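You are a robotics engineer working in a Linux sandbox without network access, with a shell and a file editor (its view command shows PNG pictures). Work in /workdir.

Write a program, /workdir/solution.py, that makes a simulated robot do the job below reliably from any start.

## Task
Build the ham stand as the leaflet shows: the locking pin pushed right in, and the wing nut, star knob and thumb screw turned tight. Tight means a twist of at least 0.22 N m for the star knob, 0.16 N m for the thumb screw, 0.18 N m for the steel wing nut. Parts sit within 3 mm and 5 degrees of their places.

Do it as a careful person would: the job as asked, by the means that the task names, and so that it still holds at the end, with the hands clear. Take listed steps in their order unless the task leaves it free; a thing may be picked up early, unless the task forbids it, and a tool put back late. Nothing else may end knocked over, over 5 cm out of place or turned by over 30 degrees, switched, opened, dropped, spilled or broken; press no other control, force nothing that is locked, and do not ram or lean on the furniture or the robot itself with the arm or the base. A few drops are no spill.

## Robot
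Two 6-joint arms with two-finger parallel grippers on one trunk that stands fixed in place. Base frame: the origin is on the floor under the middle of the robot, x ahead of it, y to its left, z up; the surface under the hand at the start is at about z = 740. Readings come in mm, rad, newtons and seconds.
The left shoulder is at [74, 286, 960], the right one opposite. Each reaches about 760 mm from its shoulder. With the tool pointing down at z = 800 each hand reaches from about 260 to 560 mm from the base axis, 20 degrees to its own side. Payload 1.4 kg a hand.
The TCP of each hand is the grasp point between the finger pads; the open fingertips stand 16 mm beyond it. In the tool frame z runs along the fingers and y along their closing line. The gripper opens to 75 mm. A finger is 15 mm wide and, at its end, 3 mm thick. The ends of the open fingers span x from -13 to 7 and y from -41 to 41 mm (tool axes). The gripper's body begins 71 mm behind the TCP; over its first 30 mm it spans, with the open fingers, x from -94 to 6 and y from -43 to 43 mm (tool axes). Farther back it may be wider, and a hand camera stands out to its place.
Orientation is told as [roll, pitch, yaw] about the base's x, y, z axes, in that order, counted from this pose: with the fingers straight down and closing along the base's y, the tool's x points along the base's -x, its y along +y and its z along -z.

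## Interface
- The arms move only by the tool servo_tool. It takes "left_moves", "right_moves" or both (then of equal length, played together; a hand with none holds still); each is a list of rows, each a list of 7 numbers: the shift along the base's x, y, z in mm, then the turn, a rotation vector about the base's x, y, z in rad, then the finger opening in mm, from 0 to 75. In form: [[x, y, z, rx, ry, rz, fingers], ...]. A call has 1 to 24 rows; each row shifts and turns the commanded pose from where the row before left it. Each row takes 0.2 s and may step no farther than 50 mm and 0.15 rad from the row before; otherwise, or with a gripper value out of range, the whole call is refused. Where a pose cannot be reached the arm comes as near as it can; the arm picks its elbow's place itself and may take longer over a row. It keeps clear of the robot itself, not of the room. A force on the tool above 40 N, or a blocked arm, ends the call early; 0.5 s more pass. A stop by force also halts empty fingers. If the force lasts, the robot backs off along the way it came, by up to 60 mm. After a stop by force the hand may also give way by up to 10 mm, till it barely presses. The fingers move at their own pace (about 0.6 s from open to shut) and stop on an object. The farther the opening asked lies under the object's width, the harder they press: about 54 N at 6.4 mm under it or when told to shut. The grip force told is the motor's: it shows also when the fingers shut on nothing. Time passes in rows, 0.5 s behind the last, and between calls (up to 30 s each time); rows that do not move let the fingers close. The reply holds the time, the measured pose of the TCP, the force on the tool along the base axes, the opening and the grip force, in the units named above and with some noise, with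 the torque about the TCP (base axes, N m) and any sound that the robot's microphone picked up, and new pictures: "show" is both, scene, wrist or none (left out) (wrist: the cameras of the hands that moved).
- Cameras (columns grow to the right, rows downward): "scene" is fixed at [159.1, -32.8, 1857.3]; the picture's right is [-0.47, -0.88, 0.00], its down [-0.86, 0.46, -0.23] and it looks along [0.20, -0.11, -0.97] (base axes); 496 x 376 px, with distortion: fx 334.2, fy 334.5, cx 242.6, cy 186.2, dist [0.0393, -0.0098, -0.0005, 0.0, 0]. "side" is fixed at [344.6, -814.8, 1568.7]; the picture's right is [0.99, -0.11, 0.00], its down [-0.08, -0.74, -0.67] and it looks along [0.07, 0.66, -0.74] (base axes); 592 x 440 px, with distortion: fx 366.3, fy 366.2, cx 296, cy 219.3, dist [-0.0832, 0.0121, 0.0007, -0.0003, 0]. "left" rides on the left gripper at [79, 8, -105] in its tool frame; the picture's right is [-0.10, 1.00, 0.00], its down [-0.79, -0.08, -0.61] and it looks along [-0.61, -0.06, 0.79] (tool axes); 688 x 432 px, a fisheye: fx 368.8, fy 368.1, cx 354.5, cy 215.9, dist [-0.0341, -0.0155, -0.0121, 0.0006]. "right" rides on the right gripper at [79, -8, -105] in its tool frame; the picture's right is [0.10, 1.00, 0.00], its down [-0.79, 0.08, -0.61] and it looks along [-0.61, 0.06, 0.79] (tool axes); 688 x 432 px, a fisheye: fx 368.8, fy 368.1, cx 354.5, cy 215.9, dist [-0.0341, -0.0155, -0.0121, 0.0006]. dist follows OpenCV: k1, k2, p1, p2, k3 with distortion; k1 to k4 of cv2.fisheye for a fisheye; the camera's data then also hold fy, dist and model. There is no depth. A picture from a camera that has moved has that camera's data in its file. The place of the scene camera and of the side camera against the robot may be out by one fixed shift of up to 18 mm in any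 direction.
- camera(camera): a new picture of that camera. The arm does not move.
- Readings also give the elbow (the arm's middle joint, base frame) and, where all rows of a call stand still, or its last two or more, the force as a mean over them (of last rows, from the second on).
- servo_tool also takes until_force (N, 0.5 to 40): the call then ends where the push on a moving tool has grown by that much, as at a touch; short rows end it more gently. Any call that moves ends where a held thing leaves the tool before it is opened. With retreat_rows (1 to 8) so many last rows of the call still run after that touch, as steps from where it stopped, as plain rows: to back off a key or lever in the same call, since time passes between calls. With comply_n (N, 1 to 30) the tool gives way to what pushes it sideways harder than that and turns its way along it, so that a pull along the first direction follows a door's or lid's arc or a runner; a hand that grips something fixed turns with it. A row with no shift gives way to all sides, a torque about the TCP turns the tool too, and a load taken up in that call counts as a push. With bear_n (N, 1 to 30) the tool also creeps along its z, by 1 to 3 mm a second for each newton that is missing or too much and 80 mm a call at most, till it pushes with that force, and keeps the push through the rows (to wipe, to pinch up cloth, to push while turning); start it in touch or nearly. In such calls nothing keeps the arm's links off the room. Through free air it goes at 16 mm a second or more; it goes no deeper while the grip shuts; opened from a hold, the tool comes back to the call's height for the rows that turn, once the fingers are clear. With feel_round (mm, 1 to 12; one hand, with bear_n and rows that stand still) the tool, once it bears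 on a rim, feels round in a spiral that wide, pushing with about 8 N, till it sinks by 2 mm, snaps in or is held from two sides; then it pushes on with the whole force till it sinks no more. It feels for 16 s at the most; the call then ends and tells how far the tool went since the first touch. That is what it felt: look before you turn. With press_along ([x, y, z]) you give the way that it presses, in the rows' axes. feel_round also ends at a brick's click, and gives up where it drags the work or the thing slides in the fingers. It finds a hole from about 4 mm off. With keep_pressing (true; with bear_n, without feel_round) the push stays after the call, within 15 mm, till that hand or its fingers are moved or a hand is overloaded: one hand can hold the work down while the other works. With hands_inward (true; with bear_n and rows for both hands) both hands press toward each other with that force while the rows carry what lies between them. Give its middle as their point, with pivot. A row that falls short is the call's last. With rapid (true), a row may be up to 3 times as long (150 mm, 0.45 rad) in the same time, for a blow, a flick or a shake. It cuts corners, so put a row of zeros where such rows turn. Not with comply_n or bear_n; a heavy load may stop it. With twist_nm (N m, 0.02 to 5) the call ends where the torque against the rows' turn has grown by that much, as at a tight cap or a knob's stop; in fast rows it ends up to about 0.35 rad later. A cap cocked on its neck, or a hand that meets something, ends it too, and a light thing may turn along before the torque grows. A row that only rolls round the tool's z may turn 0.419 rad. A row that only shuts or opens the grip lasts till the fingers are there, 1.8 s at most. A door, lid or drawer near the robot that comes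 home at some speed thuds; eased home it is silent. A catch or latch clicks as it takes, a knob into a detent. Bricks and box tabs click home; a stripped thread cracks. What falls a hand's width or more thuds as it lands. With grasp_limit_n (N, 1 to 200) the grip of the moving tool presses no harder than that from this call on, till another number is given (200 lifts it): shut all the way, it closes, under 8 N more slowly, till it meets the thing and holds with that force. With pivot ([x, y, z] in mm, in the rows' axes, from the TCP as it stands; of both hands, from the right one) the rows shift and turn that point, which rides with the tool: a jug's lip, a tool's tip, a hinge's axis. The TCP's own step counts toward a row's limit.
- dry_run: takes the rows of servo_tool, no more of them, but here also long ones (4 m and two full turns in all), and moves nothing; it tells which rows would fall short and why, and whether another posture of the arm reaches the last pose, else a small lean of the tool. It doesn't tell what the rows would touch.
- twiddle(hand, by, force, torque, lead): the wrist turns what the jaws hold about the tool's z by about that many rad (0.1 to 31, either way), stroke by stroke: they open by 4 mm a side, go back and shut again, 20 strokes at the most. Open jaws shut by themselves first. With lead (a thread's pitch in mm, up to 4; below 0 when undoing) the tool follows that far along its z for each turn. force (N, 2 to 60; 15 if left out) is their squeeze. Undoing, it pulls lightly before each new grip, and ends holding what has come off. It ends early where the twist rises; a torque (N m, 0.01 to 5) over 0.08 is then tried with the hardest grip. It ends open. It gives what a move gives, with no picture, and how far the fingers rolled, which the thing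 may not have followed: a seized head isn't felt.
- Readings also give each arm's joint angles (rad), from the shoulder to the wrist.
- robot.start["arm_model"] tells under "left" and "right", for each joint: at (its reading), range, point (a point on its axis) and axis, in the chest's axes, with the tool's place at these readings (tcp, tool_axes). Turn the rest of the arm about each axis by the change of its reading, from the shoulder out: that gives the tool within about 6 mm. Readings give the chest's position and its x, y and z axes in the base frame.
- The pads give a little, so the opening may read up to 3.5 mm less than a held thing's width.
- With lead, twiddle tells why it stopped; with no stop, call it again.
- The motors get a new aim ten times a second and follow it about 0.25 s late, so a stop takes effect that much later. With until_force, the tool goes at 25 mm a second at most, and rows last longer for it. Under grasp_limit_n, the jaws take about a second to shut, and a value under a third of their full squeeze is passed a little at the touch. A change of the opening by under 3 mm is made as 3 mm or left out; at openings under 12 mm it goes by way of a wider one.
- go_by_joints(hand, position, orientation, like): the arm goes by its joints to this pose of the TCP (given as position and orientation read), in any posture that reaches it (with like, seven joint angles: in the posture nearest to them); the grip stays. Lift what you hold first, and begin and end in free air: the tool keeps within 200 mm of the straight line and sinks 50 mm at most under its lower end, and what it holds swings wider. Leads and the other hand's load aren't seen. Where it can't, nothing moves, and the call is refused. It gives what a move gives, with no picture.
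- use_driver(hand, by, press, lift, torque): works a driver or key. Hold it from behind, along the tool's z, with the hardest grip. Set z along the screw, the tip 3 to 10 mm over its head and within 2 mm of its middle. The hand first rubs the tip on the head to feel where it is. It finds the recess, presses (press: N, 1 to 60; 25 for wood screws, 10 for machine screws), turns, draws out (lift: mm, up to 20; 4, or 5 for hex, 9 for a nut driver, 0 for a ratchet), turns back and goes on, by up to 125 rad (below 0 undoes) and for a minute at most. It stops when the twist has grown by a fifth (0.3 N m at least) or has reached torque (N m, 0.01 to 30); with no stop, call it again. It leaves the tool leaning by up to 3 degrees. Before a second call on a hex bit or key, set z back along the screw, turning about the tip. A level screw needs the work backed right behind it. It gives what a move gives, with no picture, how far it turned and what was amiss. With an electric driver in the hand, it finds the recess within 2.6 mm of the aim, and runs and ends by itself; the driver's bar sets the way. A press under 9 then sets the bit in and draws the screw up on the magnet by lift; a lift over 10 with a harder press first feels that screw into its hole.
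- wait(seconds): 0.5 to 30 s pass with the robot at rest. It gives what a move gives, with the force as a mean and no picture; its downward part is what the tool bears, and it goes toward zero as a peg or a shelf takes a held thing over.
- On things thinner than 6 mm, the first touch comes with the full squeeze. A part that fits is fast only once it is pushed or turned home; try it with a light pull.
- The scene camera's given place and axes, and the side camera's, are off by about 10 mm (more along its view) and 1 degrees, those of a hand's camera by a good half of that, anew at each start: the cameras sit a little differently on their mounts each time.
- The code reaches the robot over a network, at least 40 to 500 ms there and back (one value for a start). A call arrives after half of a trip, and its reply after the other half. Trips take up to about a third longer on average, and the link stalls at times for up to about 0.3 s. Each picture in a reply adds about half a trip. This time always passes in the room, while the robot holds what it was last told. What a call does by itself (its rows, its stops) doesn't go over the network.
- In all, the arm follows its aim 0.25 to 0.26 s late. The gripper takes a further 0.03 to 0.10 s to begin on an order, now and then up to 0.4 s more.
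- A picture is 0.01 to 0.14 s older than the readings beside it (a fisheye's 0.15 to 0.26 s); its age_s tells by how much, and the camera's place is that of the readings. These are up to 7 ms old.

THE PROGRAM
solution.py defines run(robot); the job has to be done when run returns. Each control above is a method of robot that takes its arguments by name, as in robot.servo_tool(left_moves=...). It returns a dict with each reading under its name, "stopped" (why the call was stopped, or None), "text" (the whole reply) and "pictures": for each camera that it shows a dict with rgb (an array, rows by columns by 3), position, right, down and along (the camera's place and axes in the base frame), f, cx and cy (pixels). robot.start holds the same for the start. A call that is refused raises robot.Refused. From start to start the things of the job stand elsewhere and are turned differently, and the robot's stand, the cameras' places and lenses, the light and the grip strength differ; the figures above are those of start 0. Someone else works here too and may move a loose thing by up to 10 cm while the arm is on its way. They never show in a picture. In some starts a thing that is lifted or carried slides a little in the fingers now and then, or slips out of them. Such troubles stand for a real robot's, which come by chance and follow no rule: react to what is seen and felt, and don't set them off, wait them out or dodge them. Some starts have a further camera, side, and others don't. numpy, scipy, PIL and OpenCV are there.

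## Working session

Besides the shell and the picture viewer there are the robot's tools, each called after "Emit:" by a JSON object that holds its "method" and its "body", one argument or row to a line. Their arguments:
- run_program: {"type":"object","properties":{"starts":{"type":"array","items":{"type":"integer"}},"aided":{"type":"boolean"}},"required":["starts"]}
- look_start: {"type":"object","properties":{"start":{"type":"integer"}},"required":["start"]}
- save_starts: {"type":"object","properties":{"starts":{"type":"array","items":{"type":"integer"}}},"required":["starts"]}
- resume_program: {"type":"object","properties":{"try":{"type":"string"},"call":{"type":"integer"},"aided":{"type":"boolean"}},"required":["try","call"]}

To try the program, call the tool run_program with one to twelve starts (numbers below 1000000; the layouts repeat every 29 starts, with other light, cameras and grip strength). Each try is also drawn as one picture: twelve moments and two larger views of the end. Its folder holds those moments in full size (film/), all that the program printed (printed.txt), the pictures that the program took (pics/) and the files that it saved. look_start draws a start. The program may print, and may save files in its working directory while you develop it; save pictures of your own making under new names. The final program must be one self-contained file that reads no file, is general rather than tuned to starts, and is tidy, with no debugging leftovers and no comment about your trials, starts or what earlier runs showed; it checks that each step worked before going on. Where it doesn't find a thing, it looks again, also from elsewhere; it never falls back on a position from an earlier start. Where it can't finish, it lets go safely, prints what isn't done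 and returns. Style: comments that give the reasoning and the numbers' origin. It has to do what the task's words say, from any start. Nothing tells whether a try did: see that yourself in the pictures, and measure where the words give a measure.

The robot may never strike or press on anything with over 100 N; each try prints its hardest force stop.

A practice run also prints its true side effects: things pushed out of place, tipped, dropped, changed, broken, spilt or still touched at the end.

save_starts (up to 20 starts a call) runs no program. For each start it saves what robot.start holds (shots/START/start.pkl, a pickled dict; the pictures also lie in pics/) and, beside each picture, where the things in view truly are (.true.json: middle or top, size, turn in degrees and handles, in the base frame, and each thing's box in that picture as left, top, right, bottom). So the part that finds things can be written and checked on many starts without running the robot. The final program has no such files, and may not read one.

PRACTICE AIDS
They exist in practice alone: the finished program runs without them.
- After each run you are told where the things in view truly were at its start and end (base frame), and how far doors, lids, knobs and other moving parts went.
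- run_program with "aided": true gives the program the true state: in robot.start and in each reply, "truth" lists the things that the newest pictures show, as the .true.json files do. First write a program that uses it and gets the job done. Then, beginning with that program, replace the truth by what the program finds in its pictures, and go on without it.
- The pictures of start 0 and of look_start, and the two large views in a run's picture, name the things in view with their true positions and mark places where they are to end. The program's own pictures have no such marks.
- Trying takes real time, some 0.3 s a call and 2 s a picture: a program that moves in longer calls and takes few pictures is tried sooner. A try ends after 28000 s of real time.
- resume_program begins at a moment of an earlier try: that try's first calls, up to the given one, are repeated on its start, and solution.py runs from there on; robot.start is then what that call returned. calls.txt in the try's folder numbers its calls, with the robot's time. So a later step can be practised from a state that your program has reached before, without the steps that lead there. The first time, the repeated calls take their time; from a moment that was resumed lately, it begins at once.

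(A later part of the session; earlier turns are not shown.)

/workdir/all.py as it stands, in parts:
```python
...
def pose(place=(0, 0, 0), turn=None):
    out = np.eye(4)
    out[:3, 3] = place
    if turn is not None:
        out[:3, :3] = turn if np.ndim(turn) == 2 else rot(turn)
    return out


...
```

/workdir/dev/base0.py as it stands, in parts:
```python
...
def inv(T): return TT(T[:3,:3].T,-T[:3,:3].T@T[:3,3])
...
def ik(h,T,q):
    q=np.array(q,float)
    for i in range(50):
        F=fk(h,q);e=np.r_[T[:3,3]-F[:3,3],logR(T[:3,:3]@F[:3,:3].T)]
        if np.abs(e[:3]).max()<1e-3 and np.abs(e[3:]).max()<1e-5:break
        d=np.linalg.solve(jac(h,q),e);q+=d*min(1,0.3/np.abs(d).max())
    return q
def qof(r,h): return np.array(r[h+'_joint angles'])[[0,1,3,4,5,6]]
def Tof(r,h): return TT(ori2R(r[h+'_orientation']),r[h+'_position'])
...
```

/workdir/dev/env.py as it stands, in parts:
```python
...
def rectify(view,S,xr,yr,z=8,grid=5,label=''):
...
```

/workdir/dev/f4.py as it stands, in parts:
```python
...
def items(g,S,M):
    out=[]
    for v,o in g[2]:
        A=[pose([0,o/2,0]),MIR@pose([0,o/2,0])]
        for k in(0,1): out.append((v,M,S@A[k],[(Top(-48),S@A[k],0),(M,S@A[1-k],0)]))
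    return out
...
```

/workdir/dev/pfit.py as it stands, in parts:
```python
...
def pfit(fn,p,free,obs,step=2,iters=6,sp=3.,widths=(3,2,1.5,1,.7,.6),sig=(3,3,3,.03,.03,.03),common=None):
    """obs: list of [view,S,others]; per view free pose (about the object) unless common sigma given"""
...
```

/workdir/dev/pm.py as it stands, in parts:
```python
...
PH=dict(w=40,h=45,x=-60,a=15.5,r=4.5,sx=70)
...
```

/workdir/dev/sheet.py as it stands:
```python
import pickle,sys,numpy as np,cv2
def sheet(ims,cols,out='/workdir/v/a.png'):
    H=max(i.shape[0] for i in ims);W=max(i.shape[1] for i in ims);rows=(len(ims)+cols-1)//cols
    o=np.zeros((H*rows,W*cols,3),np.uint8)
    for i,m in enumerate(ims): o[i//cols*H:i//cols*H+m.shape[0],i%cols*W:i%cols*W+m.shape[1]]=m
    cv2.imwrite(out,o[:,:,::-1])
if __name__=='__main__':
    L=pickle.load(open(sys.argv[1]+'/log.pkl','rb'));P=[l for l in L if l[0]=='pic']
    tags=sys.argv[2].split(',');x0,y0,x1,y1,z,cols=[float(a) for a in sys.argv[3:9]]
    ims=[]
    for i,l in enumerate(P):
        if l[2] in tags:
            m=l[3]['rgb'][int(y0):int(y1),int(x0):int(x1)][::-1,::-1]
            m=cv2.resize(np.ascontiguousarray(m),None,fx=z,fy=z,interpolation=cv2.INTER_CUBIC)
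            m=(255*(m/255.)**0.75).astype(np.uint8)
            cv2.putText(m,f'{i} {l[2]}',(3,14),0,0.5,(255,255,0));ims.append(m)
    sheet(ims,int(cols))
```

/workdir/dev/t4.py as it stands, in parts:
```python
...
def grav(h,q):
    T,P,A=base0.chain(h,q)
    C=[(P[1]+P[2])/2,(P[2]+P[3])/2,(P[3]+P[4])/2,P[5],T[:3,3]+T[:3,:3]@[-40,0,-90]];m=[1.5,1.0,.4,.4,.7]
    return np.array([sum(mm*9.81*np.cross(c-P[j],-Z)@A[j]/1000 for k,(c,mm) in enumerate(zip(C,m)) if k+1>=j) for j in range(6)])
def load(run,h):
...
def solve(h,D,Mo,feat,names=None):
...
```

View /workdir/v/a.png

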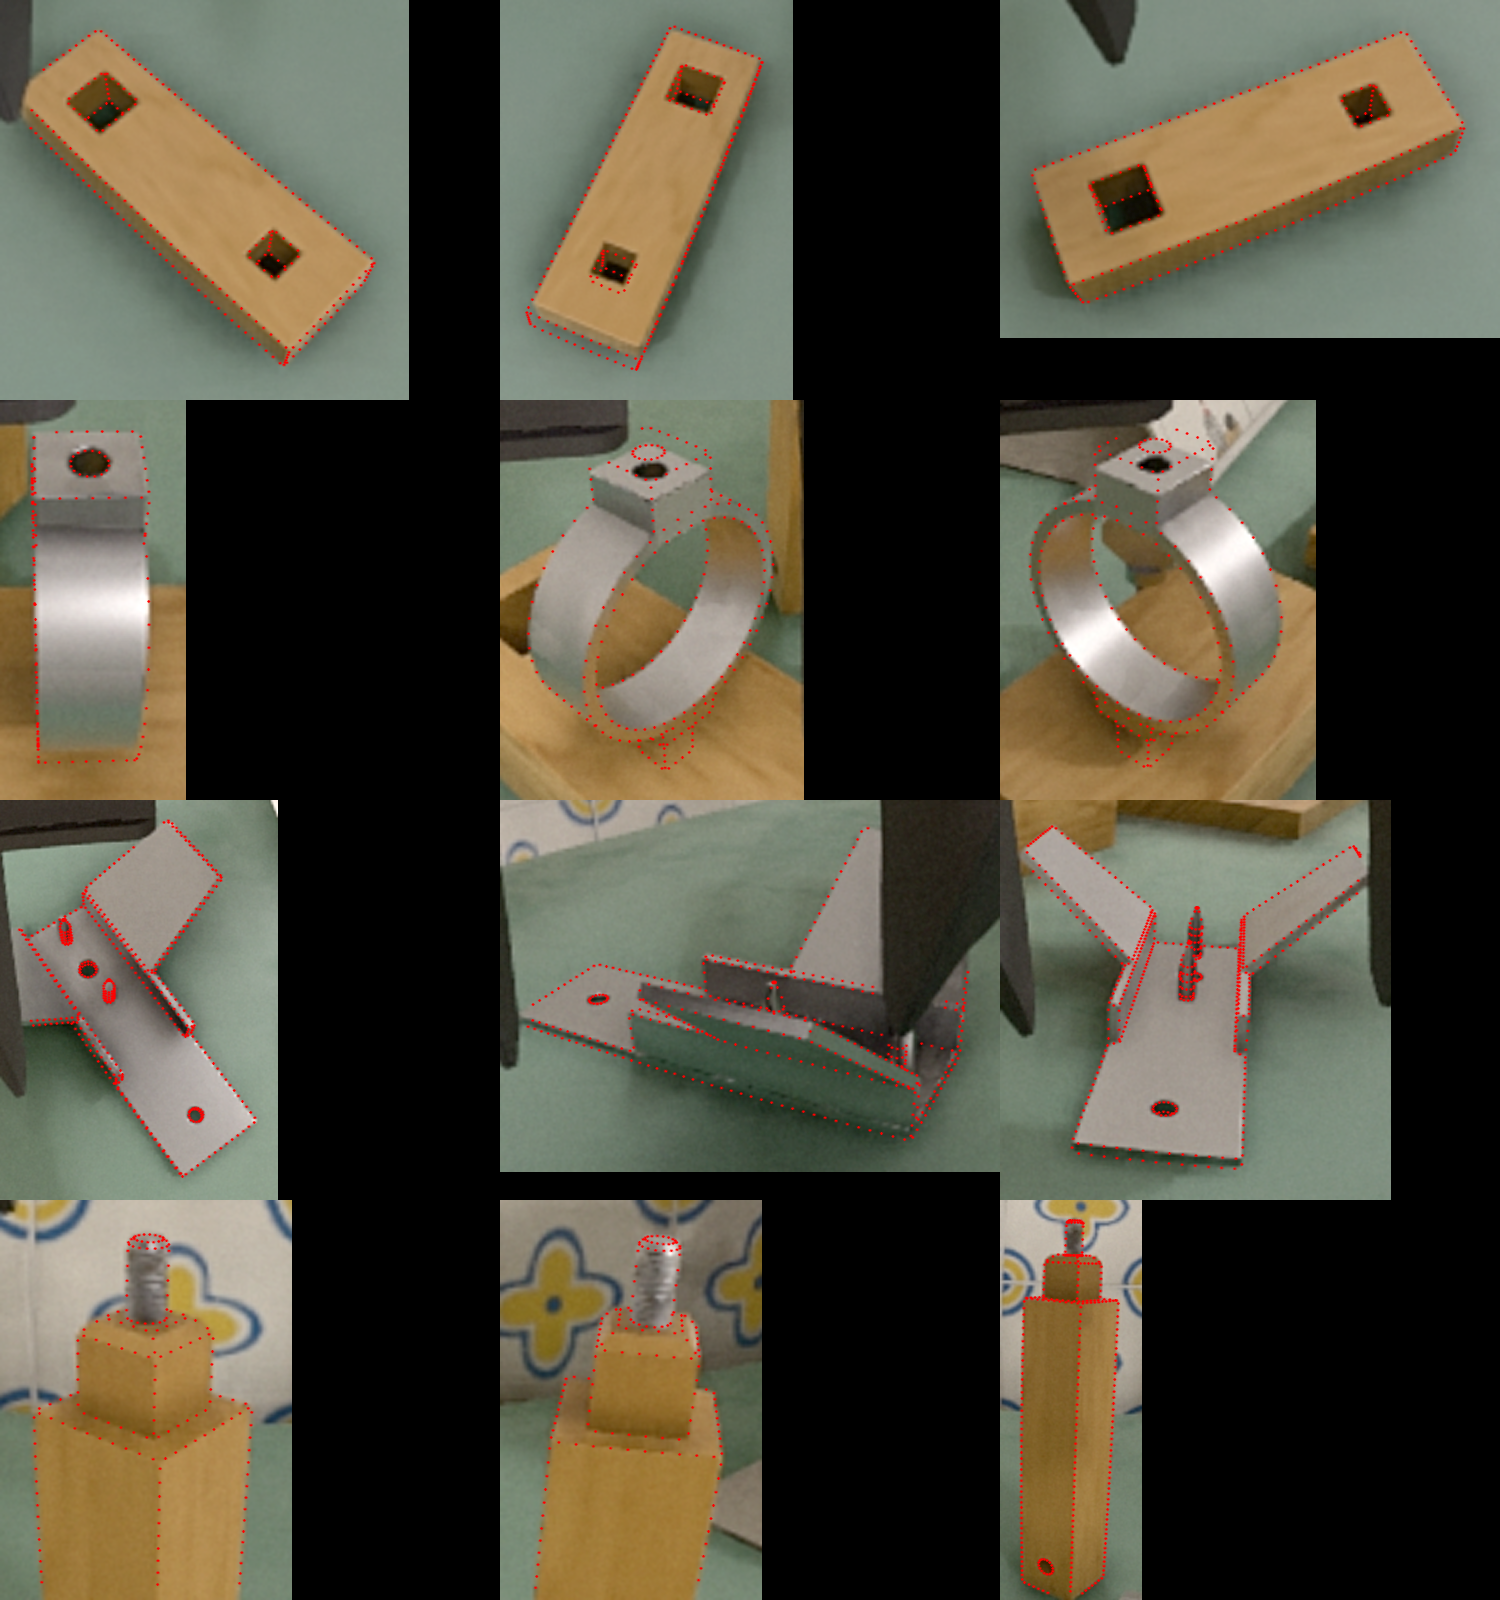

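```bash
cd /workdir/dev; python -c "
import json
for t in json.load(open('../shots/0/pics/000_side.true.json'))['things']: print({k:v for k,v in t.items() if k!='box'})
"; cat > t12.py <<'E'
from t9 import *
O=pickle.load(open('obs.pkl','rb'))
PH.update(x=-65,a=16,r=4.4)
PH.update(pfit(holder,PH,['x','a','r','sx'],O['holder'],1.5,sp=1.,iters=4,widths=(1.5,1,.8,.6)))
out=[]
for v,S,o in O['holder'][1:]:
    eye=inv(S)[:3,3];print(eye)
    F=pose([5+11*np.sign(eye[0]),0,45],np.column_stack([Y,Z,X]))
    out.append(rectify(v,S@F,(-45,45),(-10,100),z=7,grid=5))
sheet(out,2)
E
python t12.py
```

```text
{'name': 'stand board', 'centre': [494.0, -150.0, 772.0], 'size': [400.0, 160.0, 64.0], 'yaw': -87.0, 'tilt': 0, 'foot_top_z': [740.0, 804.0]}
{'name': 'spiked rest', 'centre': [343.0, 300.0, 765.0], 'size': [130.0, 116.0, 50.0], 'yaw': 115.0, 'tilt': 0, 'foot_top_z': [740.0, 790.0]}
{'name': 'upright', 'centre': [658.0, 245.0, 832.0], 'size': [30.0, 30.0, 185.0], 'yaw': 55.0, 'tilt': 0, 'foot_top_z': [740.0, 925.0]}
{'name': 'locking pin', 'centre': [327.0, -160.0, 751.0], 'size': [22.0, 86.0, 22.0], 'yaw': 20.0, 'tilt': 0, 'foot_top_z': [740.0, 762.0]}
{'name': 'wooden arm', 'centre': [400.0, -533.0, 750.0], 'size': [130.0, 40.0, 20.0], 'yaw': 31.0, 'tilt': 0, 'foot_top_z': [740.0, 760.0]}
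{'name': 'hoof ring', 'centre': [535.0, 210.0, 818.0], 'size': [22.0, 71.0, 105.0], 'yaw': -90.0, 'tilt': 0, 'foot_top_z': [766.0, 871.0]}
{'name': 'steel wing nut', 'centre': [277.0, 39.0, 747.0], 'size': [36.0, 14.0, 21.0], 'yaw': -40.0, 'tilt': 90, 'foot_top_z': [740.0, 754.0]}
{'name': 'star knob', 'centre': [300.0, -295.0, 751.0], 'size': [40.0, 35.0, 23.0], 'yaw': -97.0, 'tilt': 0, 'foot_top_z': [740.0, 763.0]}
{'name': 'thumb screw', 'centre': [579.0, 156.0, 779.0], 'size': [34.0, 16.0, 65.0], 'yaw': 29.0, 'tilt': 0, 'foot_top_z': [747.0, 812.0]}
{'name': 'pine holder', 'centre': [535.0, 215.0, 762.0], 'size': [190.0, 80.0, 45.0], 'yaw': -90.0, 'tilt': 0, 'foot_top_z': [740.0, 785.0]}
support 0.675 rms 0.316 x=-64.93(0.12), a=16.10(0.08), r=4.41(0.24), sx=70.10(0.32)
[ 118.985 -107.376  216.001]
[-126.873 -100.838  221.718]
[  -7.797 -214.339  132.355]
[-106.756 -186.402  134.067]
```

View /workdir/v/a.png

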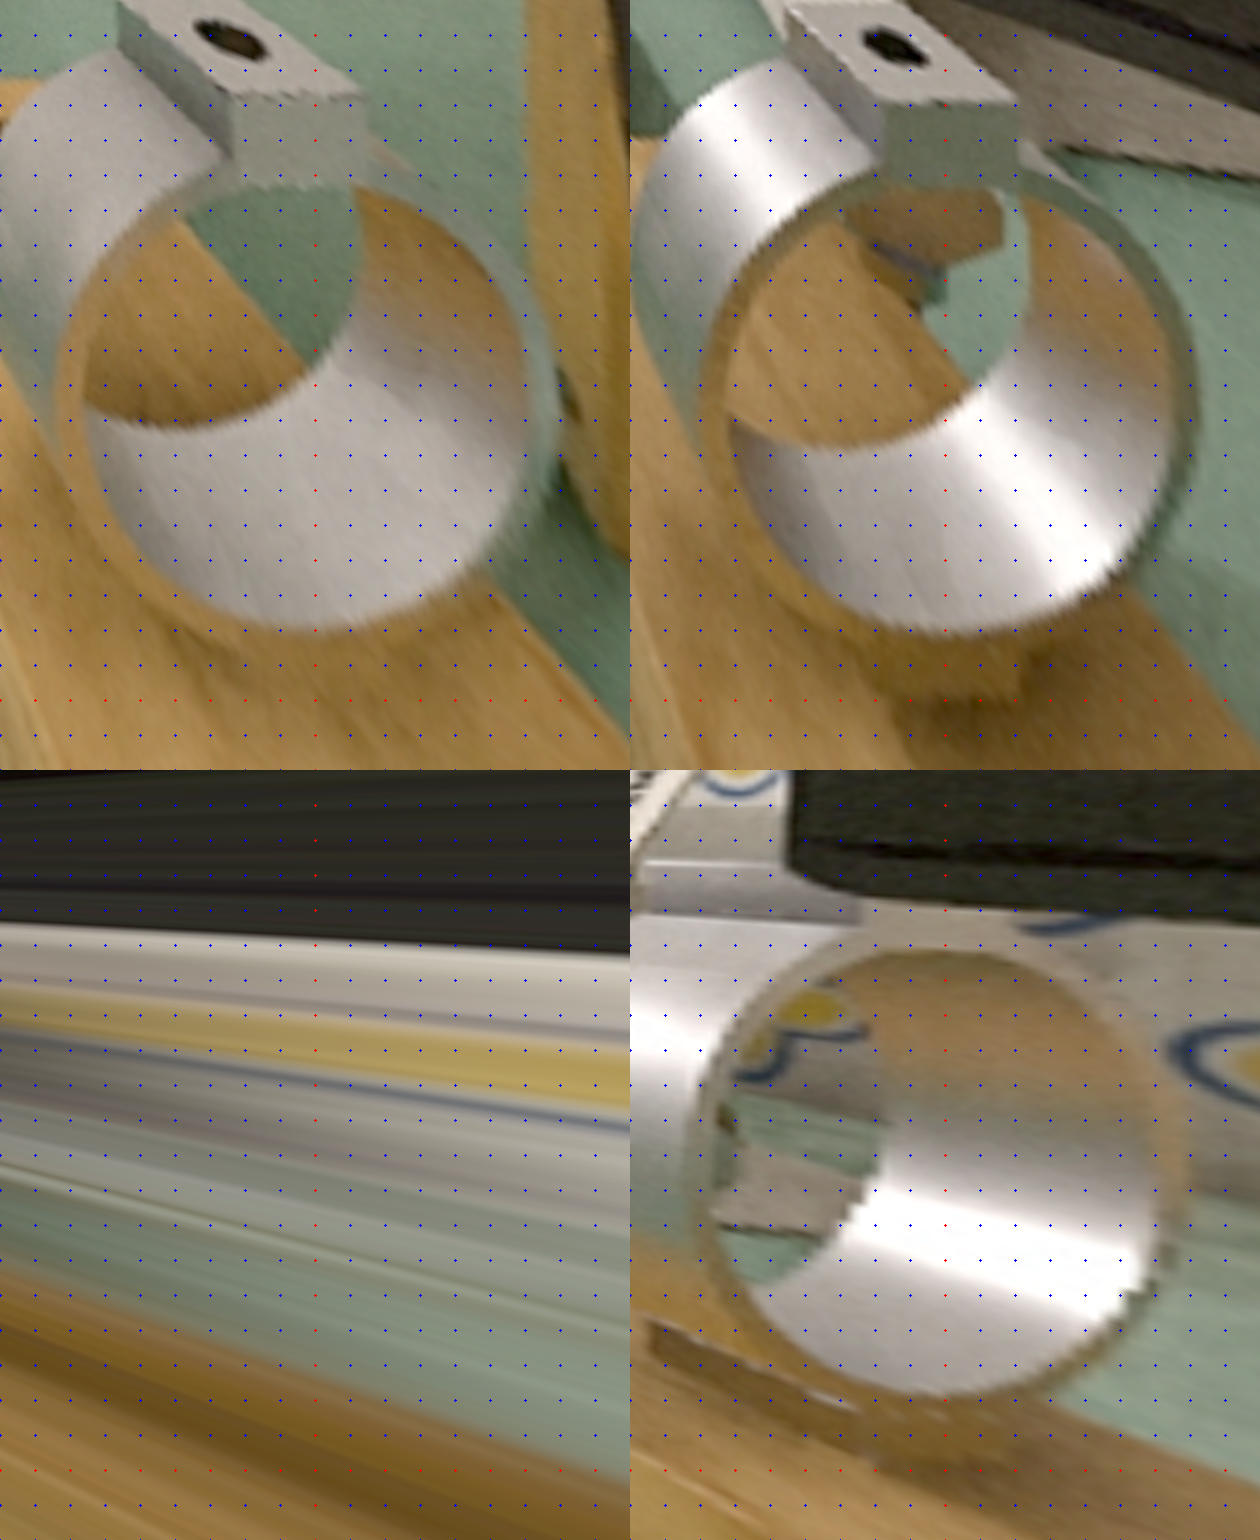

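```bash
cd /workdir/dev; cat > t13.py <<'E'
from env import *
import base0,t4
for s in range(0,40,4):
    st=pickle.load(open(f'../shots/{s}/start.pkl','rb'));print(st['chest position'],np.array(st['chest axes']).ravel(),st['left_position'],st['right_position'])
print(st.keys());print({k:v for k,v in st['pictures']['left'].items() if k!='rgb'})
for run in('008','010'):
  L=pickle.load(open(glob.glob(f'/workdir/runs/{run}*/log.pkl')[0],'rb'))
  for h in('left','right'):
    R=[];prev=None
    for l in L:
        if l[0]=='go' and l[1]==h:
            m=base0.ik(h,base0.Tof(l[3],h),base0.qof(l[3],h));c=base0.ik(h,l[2],m)
            if prev is not None and not l[3]['stopped']: R.append((c-m,m-prev,t4.grav(h,m),m-base0.qof(l[3],h)))
            prev=m
    E,D,G,N=map(np.array,zip(*R));print(run,h,len(E),'pose-vs-joints',N.mean(0)*1e3,N.std(0)*1e3)
    for j in range(6):
        k=(abs(D[:,j])>.05)&(abs(E[:,j])<.08);s=np.sign(D[k,j]);g=G[k,j]
        if k.sum()<6: continue
        A=np.column_stack([s,s*abs(g),np.ones(len(s)),g]);x=np.linalg.solve(A.T@A+1e-3*np.eye(4),A.T@E[k,j])
        print(' j',j+1,k.sum(),(x*1e3).round(1),'res',((E[k,j]-A@x).std()*1e3).round(1),'g',g.mean().round(2),g.std().round(2))
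E
python t13.py; python t5.py 008 2>&1 | tail -30
```

```text
[0.0, -0.0, 959.9] [ 1. -0.  0.  0.  1.  0.  0.  0.  1.] [269.2, 49.2, 967.8] [332.1, -213.4, 990.1]
[0.0, -0.0, 960.0] [ 1. -0.  0.  0.  1.  0.  0.  0.  1.] [270.6, 444.9, 964.5] [285.3, -171.6, 1010.9]
[0.1, 0.0, 959.9] [ 1. -0.  0.  0.  1.  0.  0.  0.  1.] [267.5, 58.9, 967.5] [340.0, -200.2, 966.5]
[-0.0, 0.1, 960.0] [ 1. -0.  0.  0.  1.  0.  0.  0.  1.] [313.8, 106.9, 967.5] [348.3, -187.1, 967.1]
[0.2, -0.1, 959.9] [1. 0. 0. 0. 1. 0. 0. 0. 1.] [328.7, 222.2, 967.2] [314.6, -107.1, 967.7]
[0.1, 0.1, 959.8] [ 1. -0.  0.  0.  1.  0.  0.  0.  1.] [270.3, 453.7, 963.2] [300.1, -145.9, 990.3]
[-0.1, -0.1, 960.0] [ 1. -0.  0.  0.  1.  0.  0.  0.  1.] [318.7, 107.5, 966.8] [279.7, -181.0, 1003.2]
[0.1, 0.0, 960.0] [1. 0. 0. 0. 1. 0. 0. 0. 1.] [306.2, 132.9, 967.0] [257.8, -81.6, 1017.5]
[-0.1, -0.1, 960.1] [ 1. -0.  0.  0.  1.  0.  0.  0.  1.] [264.0, 71.3, 967.3] [309.3, -121.8, 967.0]
[0.1, 0.1, 959.9] [ 1. -0.  0.  0.  1.  0.  0.  0.  1.] [265.8, 71.6, 967.4] [347.6, -184.3, 967.5]
dict_keys(['stopped', 'text', 'clock', 'left_position', 'left_orientation', 'left_ft_force', 'left_torque', 'left_opening', 'left_gripper_force', 'left_joint angles', 'left_elbow', 'right_position', 'right_orientation', 'right_ft_force', 'right_torque', 'right_opening', 'right_gripper_force', 'right_joint angles', 'right_elbow', 'chest position', 'chest axes', 'pictures', 'arm_model'])
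{'position': array([ 184.9,   80.4, 1071.8]), 'right': array([0.102, 0.995, 0.002]), 'down': array([ 0.779, -0.081,  0.621]), 'along': array([ 0.618, -0.062, -0.783]), 'f': 368.8, 'cx': 354.5, 'cy': 215.9, 'fy': 368.1, 'dist': array([-0.034, -0.015, -0.012,  0.001]), 'model': 'fisheye', 'age_s': 0.188}
008 left 54 pose-vs-joints [-0.123  0.259 -0.191  0.243 -0.121 -0.235] [0.642 0.991 1.239 1.177 1.161 0.93 ]
 j 1 40 [5.7 0.  1.8 0. ] res 1.9 g 0.0 0.0
 j 2 42 [ 5.5  1.8 -0.8  0.1] res 4.2 g 7.17 2.14
 j 3 39 [ -6.6   4.1 -41.9   6.7] res 7.2 g 5.49 0.5
 j 4 43 [11.7  3.6 -1.  -2. ] res 6.7 g 0.7 0.41
 j 5 43 [ 12.9  14.8   2.3 -11.9] res 3.3 g 0.1 0.27
 j 6 47 [ 14.1 -27.9   3.   13.4] res 4.9 g -0.0 0.01
008 right 49 pose-vs-joints [ 0.151  0.049  0.065 -0.116 -0.089 -0.296] [0.704 0.986 1.467 1.239 0.786 1.037]
 j 1 38 [ 7.   0.  -1.8  0. ] res 2.5 g 0.0 0.0
 j 2 40 [ 2.9  2.3 -0.2 -0.2] res 3.3 g 5.94 2.63
 j 3 37 [  3.    2.7 -24.7   3.4] res 5.3 g 5.34 0.44
 j 4 33 [10.5  7.2  3.1 -3. ] res 4.4 g 0.48 0.4
 j 5 39 [11.9 17.5 -1.9 -0.8] res 3.6 g -0.03 0.3
 j 6 43 [ 15.4  43.4  -3.  -87.1] res 3.2 g 0.0 0.01
010 left 31 pose-vs-joints [ 0.026 -0.017  0.055 -0.013 -0.151  0.08 ] [0.716 1.028 2.306 1.958 0.926 0.971]
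 j 1 9 [ 6.9  0.  -1.7  0. ] res 6.3 g 0.0 0.0
 j 2 26 [-15.    3.3  18.8  -1.7] res 16.7 g 9.83 1.59
 j 3 27 [-64.4  15.5 -12.   -0.3] res 19.8 g 4.69 0.31
 j 4 26 [ 21.7  -5.5  21.4 -10.3] res 23.3 g 0.17 0.3
 j 5 10 [  17.5 -142.8   -0.3 -181.8] res 8.1 g -0.02 0.09
 j 6 12 [ 38.6 -22.4   0.8 -34.9] res 11.8 g -0.0 0.0
010 right 24 pose-vs-joints [-0.089 -0.11   0.092 -0.17   0.127  0.27 ] [0.699 0.93  1.45  1.296 0.828 1.106]
 j 1 8 [5.9 0.  1.5 0. ] res 1.2 g 0.0 0.0
 j 2 19 [-3.1  2.4 -0.2 -0.8] res 4.4 g 9.22 1.63
 j 3 21 [ 11.3   0.6 -22.4   5.1] res 6.6 g 4.66 0.35
 j 4 21 [23.  11.6 12.  -5.8] res 11.7 g 0.32 0.45
 j 5 6 [ 10.2  36.    5.5 -35.1] res 8.1 g -0.02 0.1
 j 6 8 [44.8  2.3  6.2  1.2] res 8.1 g 0.0 0.0
 [ 15.2  -0.7  -2.8  -2.4 -21.1   1.3]
 [  4.4   0.8  -3.   -1.1  -0.5   0.7]
 [ -0.6   0.8  -1.5  -1.4   6.2  -0.2]
 [ -2.4   0.8  -0.5   4.5   7.8   1.4]
 [ -0.6   0.8  -0.4  -4.4   5.2   9.2]
 [ -0.6  -1.5   0.9  -2.1  -3.7   6.7]
 [ -8.5  -3.3  39.   48.7 -27.5  41.6]
 [  0.    1.4  -5.3  16.5   4.8   1. ]
 [ -3.1  -2.   -0.7  -2.7  -5.   -8.5]
 [  0.    0.    0.    9.    6.3  -0.1]]
[13.  9.  3. 11.  3. 13. 14.  4.  9. 12.  7. 10. 11. 13.  8.  6.  7. 11.  4. 21.  4.  5.  5.  7. 21.  8.  8.  9. 17.  3.  6.  8.  7.  7.  3.]
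right 40 told mount [-0.099 -0.401  0.39   0.    -0.002  0.002] [0.458 0.386 0.298 0.002 0.002 0.002]
none chi 8.52 mad [1.106 1.003 0.867 4.184 4.442 3.678]
base chi 8.08 mad [1.074 1.278 0.853 4.082 3.775 2.975]
rot chi 7.62 mad [1.281 1.147 0.858 3.934 4.11  2.221]
len chi 7.92 mad [1.07  1.265 0.93  4.17  4.11  3.729]
all chi 7.3 mad [1.475 1.251 0.934 3.938 4.118 2.869]
[[  0.1  -0.1  -0.    0.    0.1   2.1]
 [  2.1  -0.9  -3.4  -8.   -1.   -4.4]
 [  2.7   2.7   0.4   0.1 -18.7   0.2]
 [  0.3   0.1   0.4  -2.    3.1   0.2]
 [  0.2   0.1  -0.2   4.4   0.9   0.6]
 [  2.    0.1   0.3  -0.9  -0.8  -2.3]
 [ -1.1   0.1   4.7  -2.8   4.    4.3]
 [ -1.1   0.3   0.3  -3.2   1.2   1.3]
 [  1.6  19.5   5.7  -4.9  16.9  -8.1]
 [  0.    0.4   0.3  -1.4   6.3   0.1]
 [ -3.   -1.1  -0.3  -2.1  -4.8  -7.7]
 [  0.    0.    0.    4.9   1.8  11.8]]
[15.  7. 10.  7.  8.  8.  4.  7.  6.  4.  7. 12.  4. 13.  8. 18.  8.  6.  5.  5. 12.  5.  4.  5.  5.  4.  6.  7.  8.  3.  6.  6.  5.  3.  5.  7. 11. 13.  8.  6.]
```

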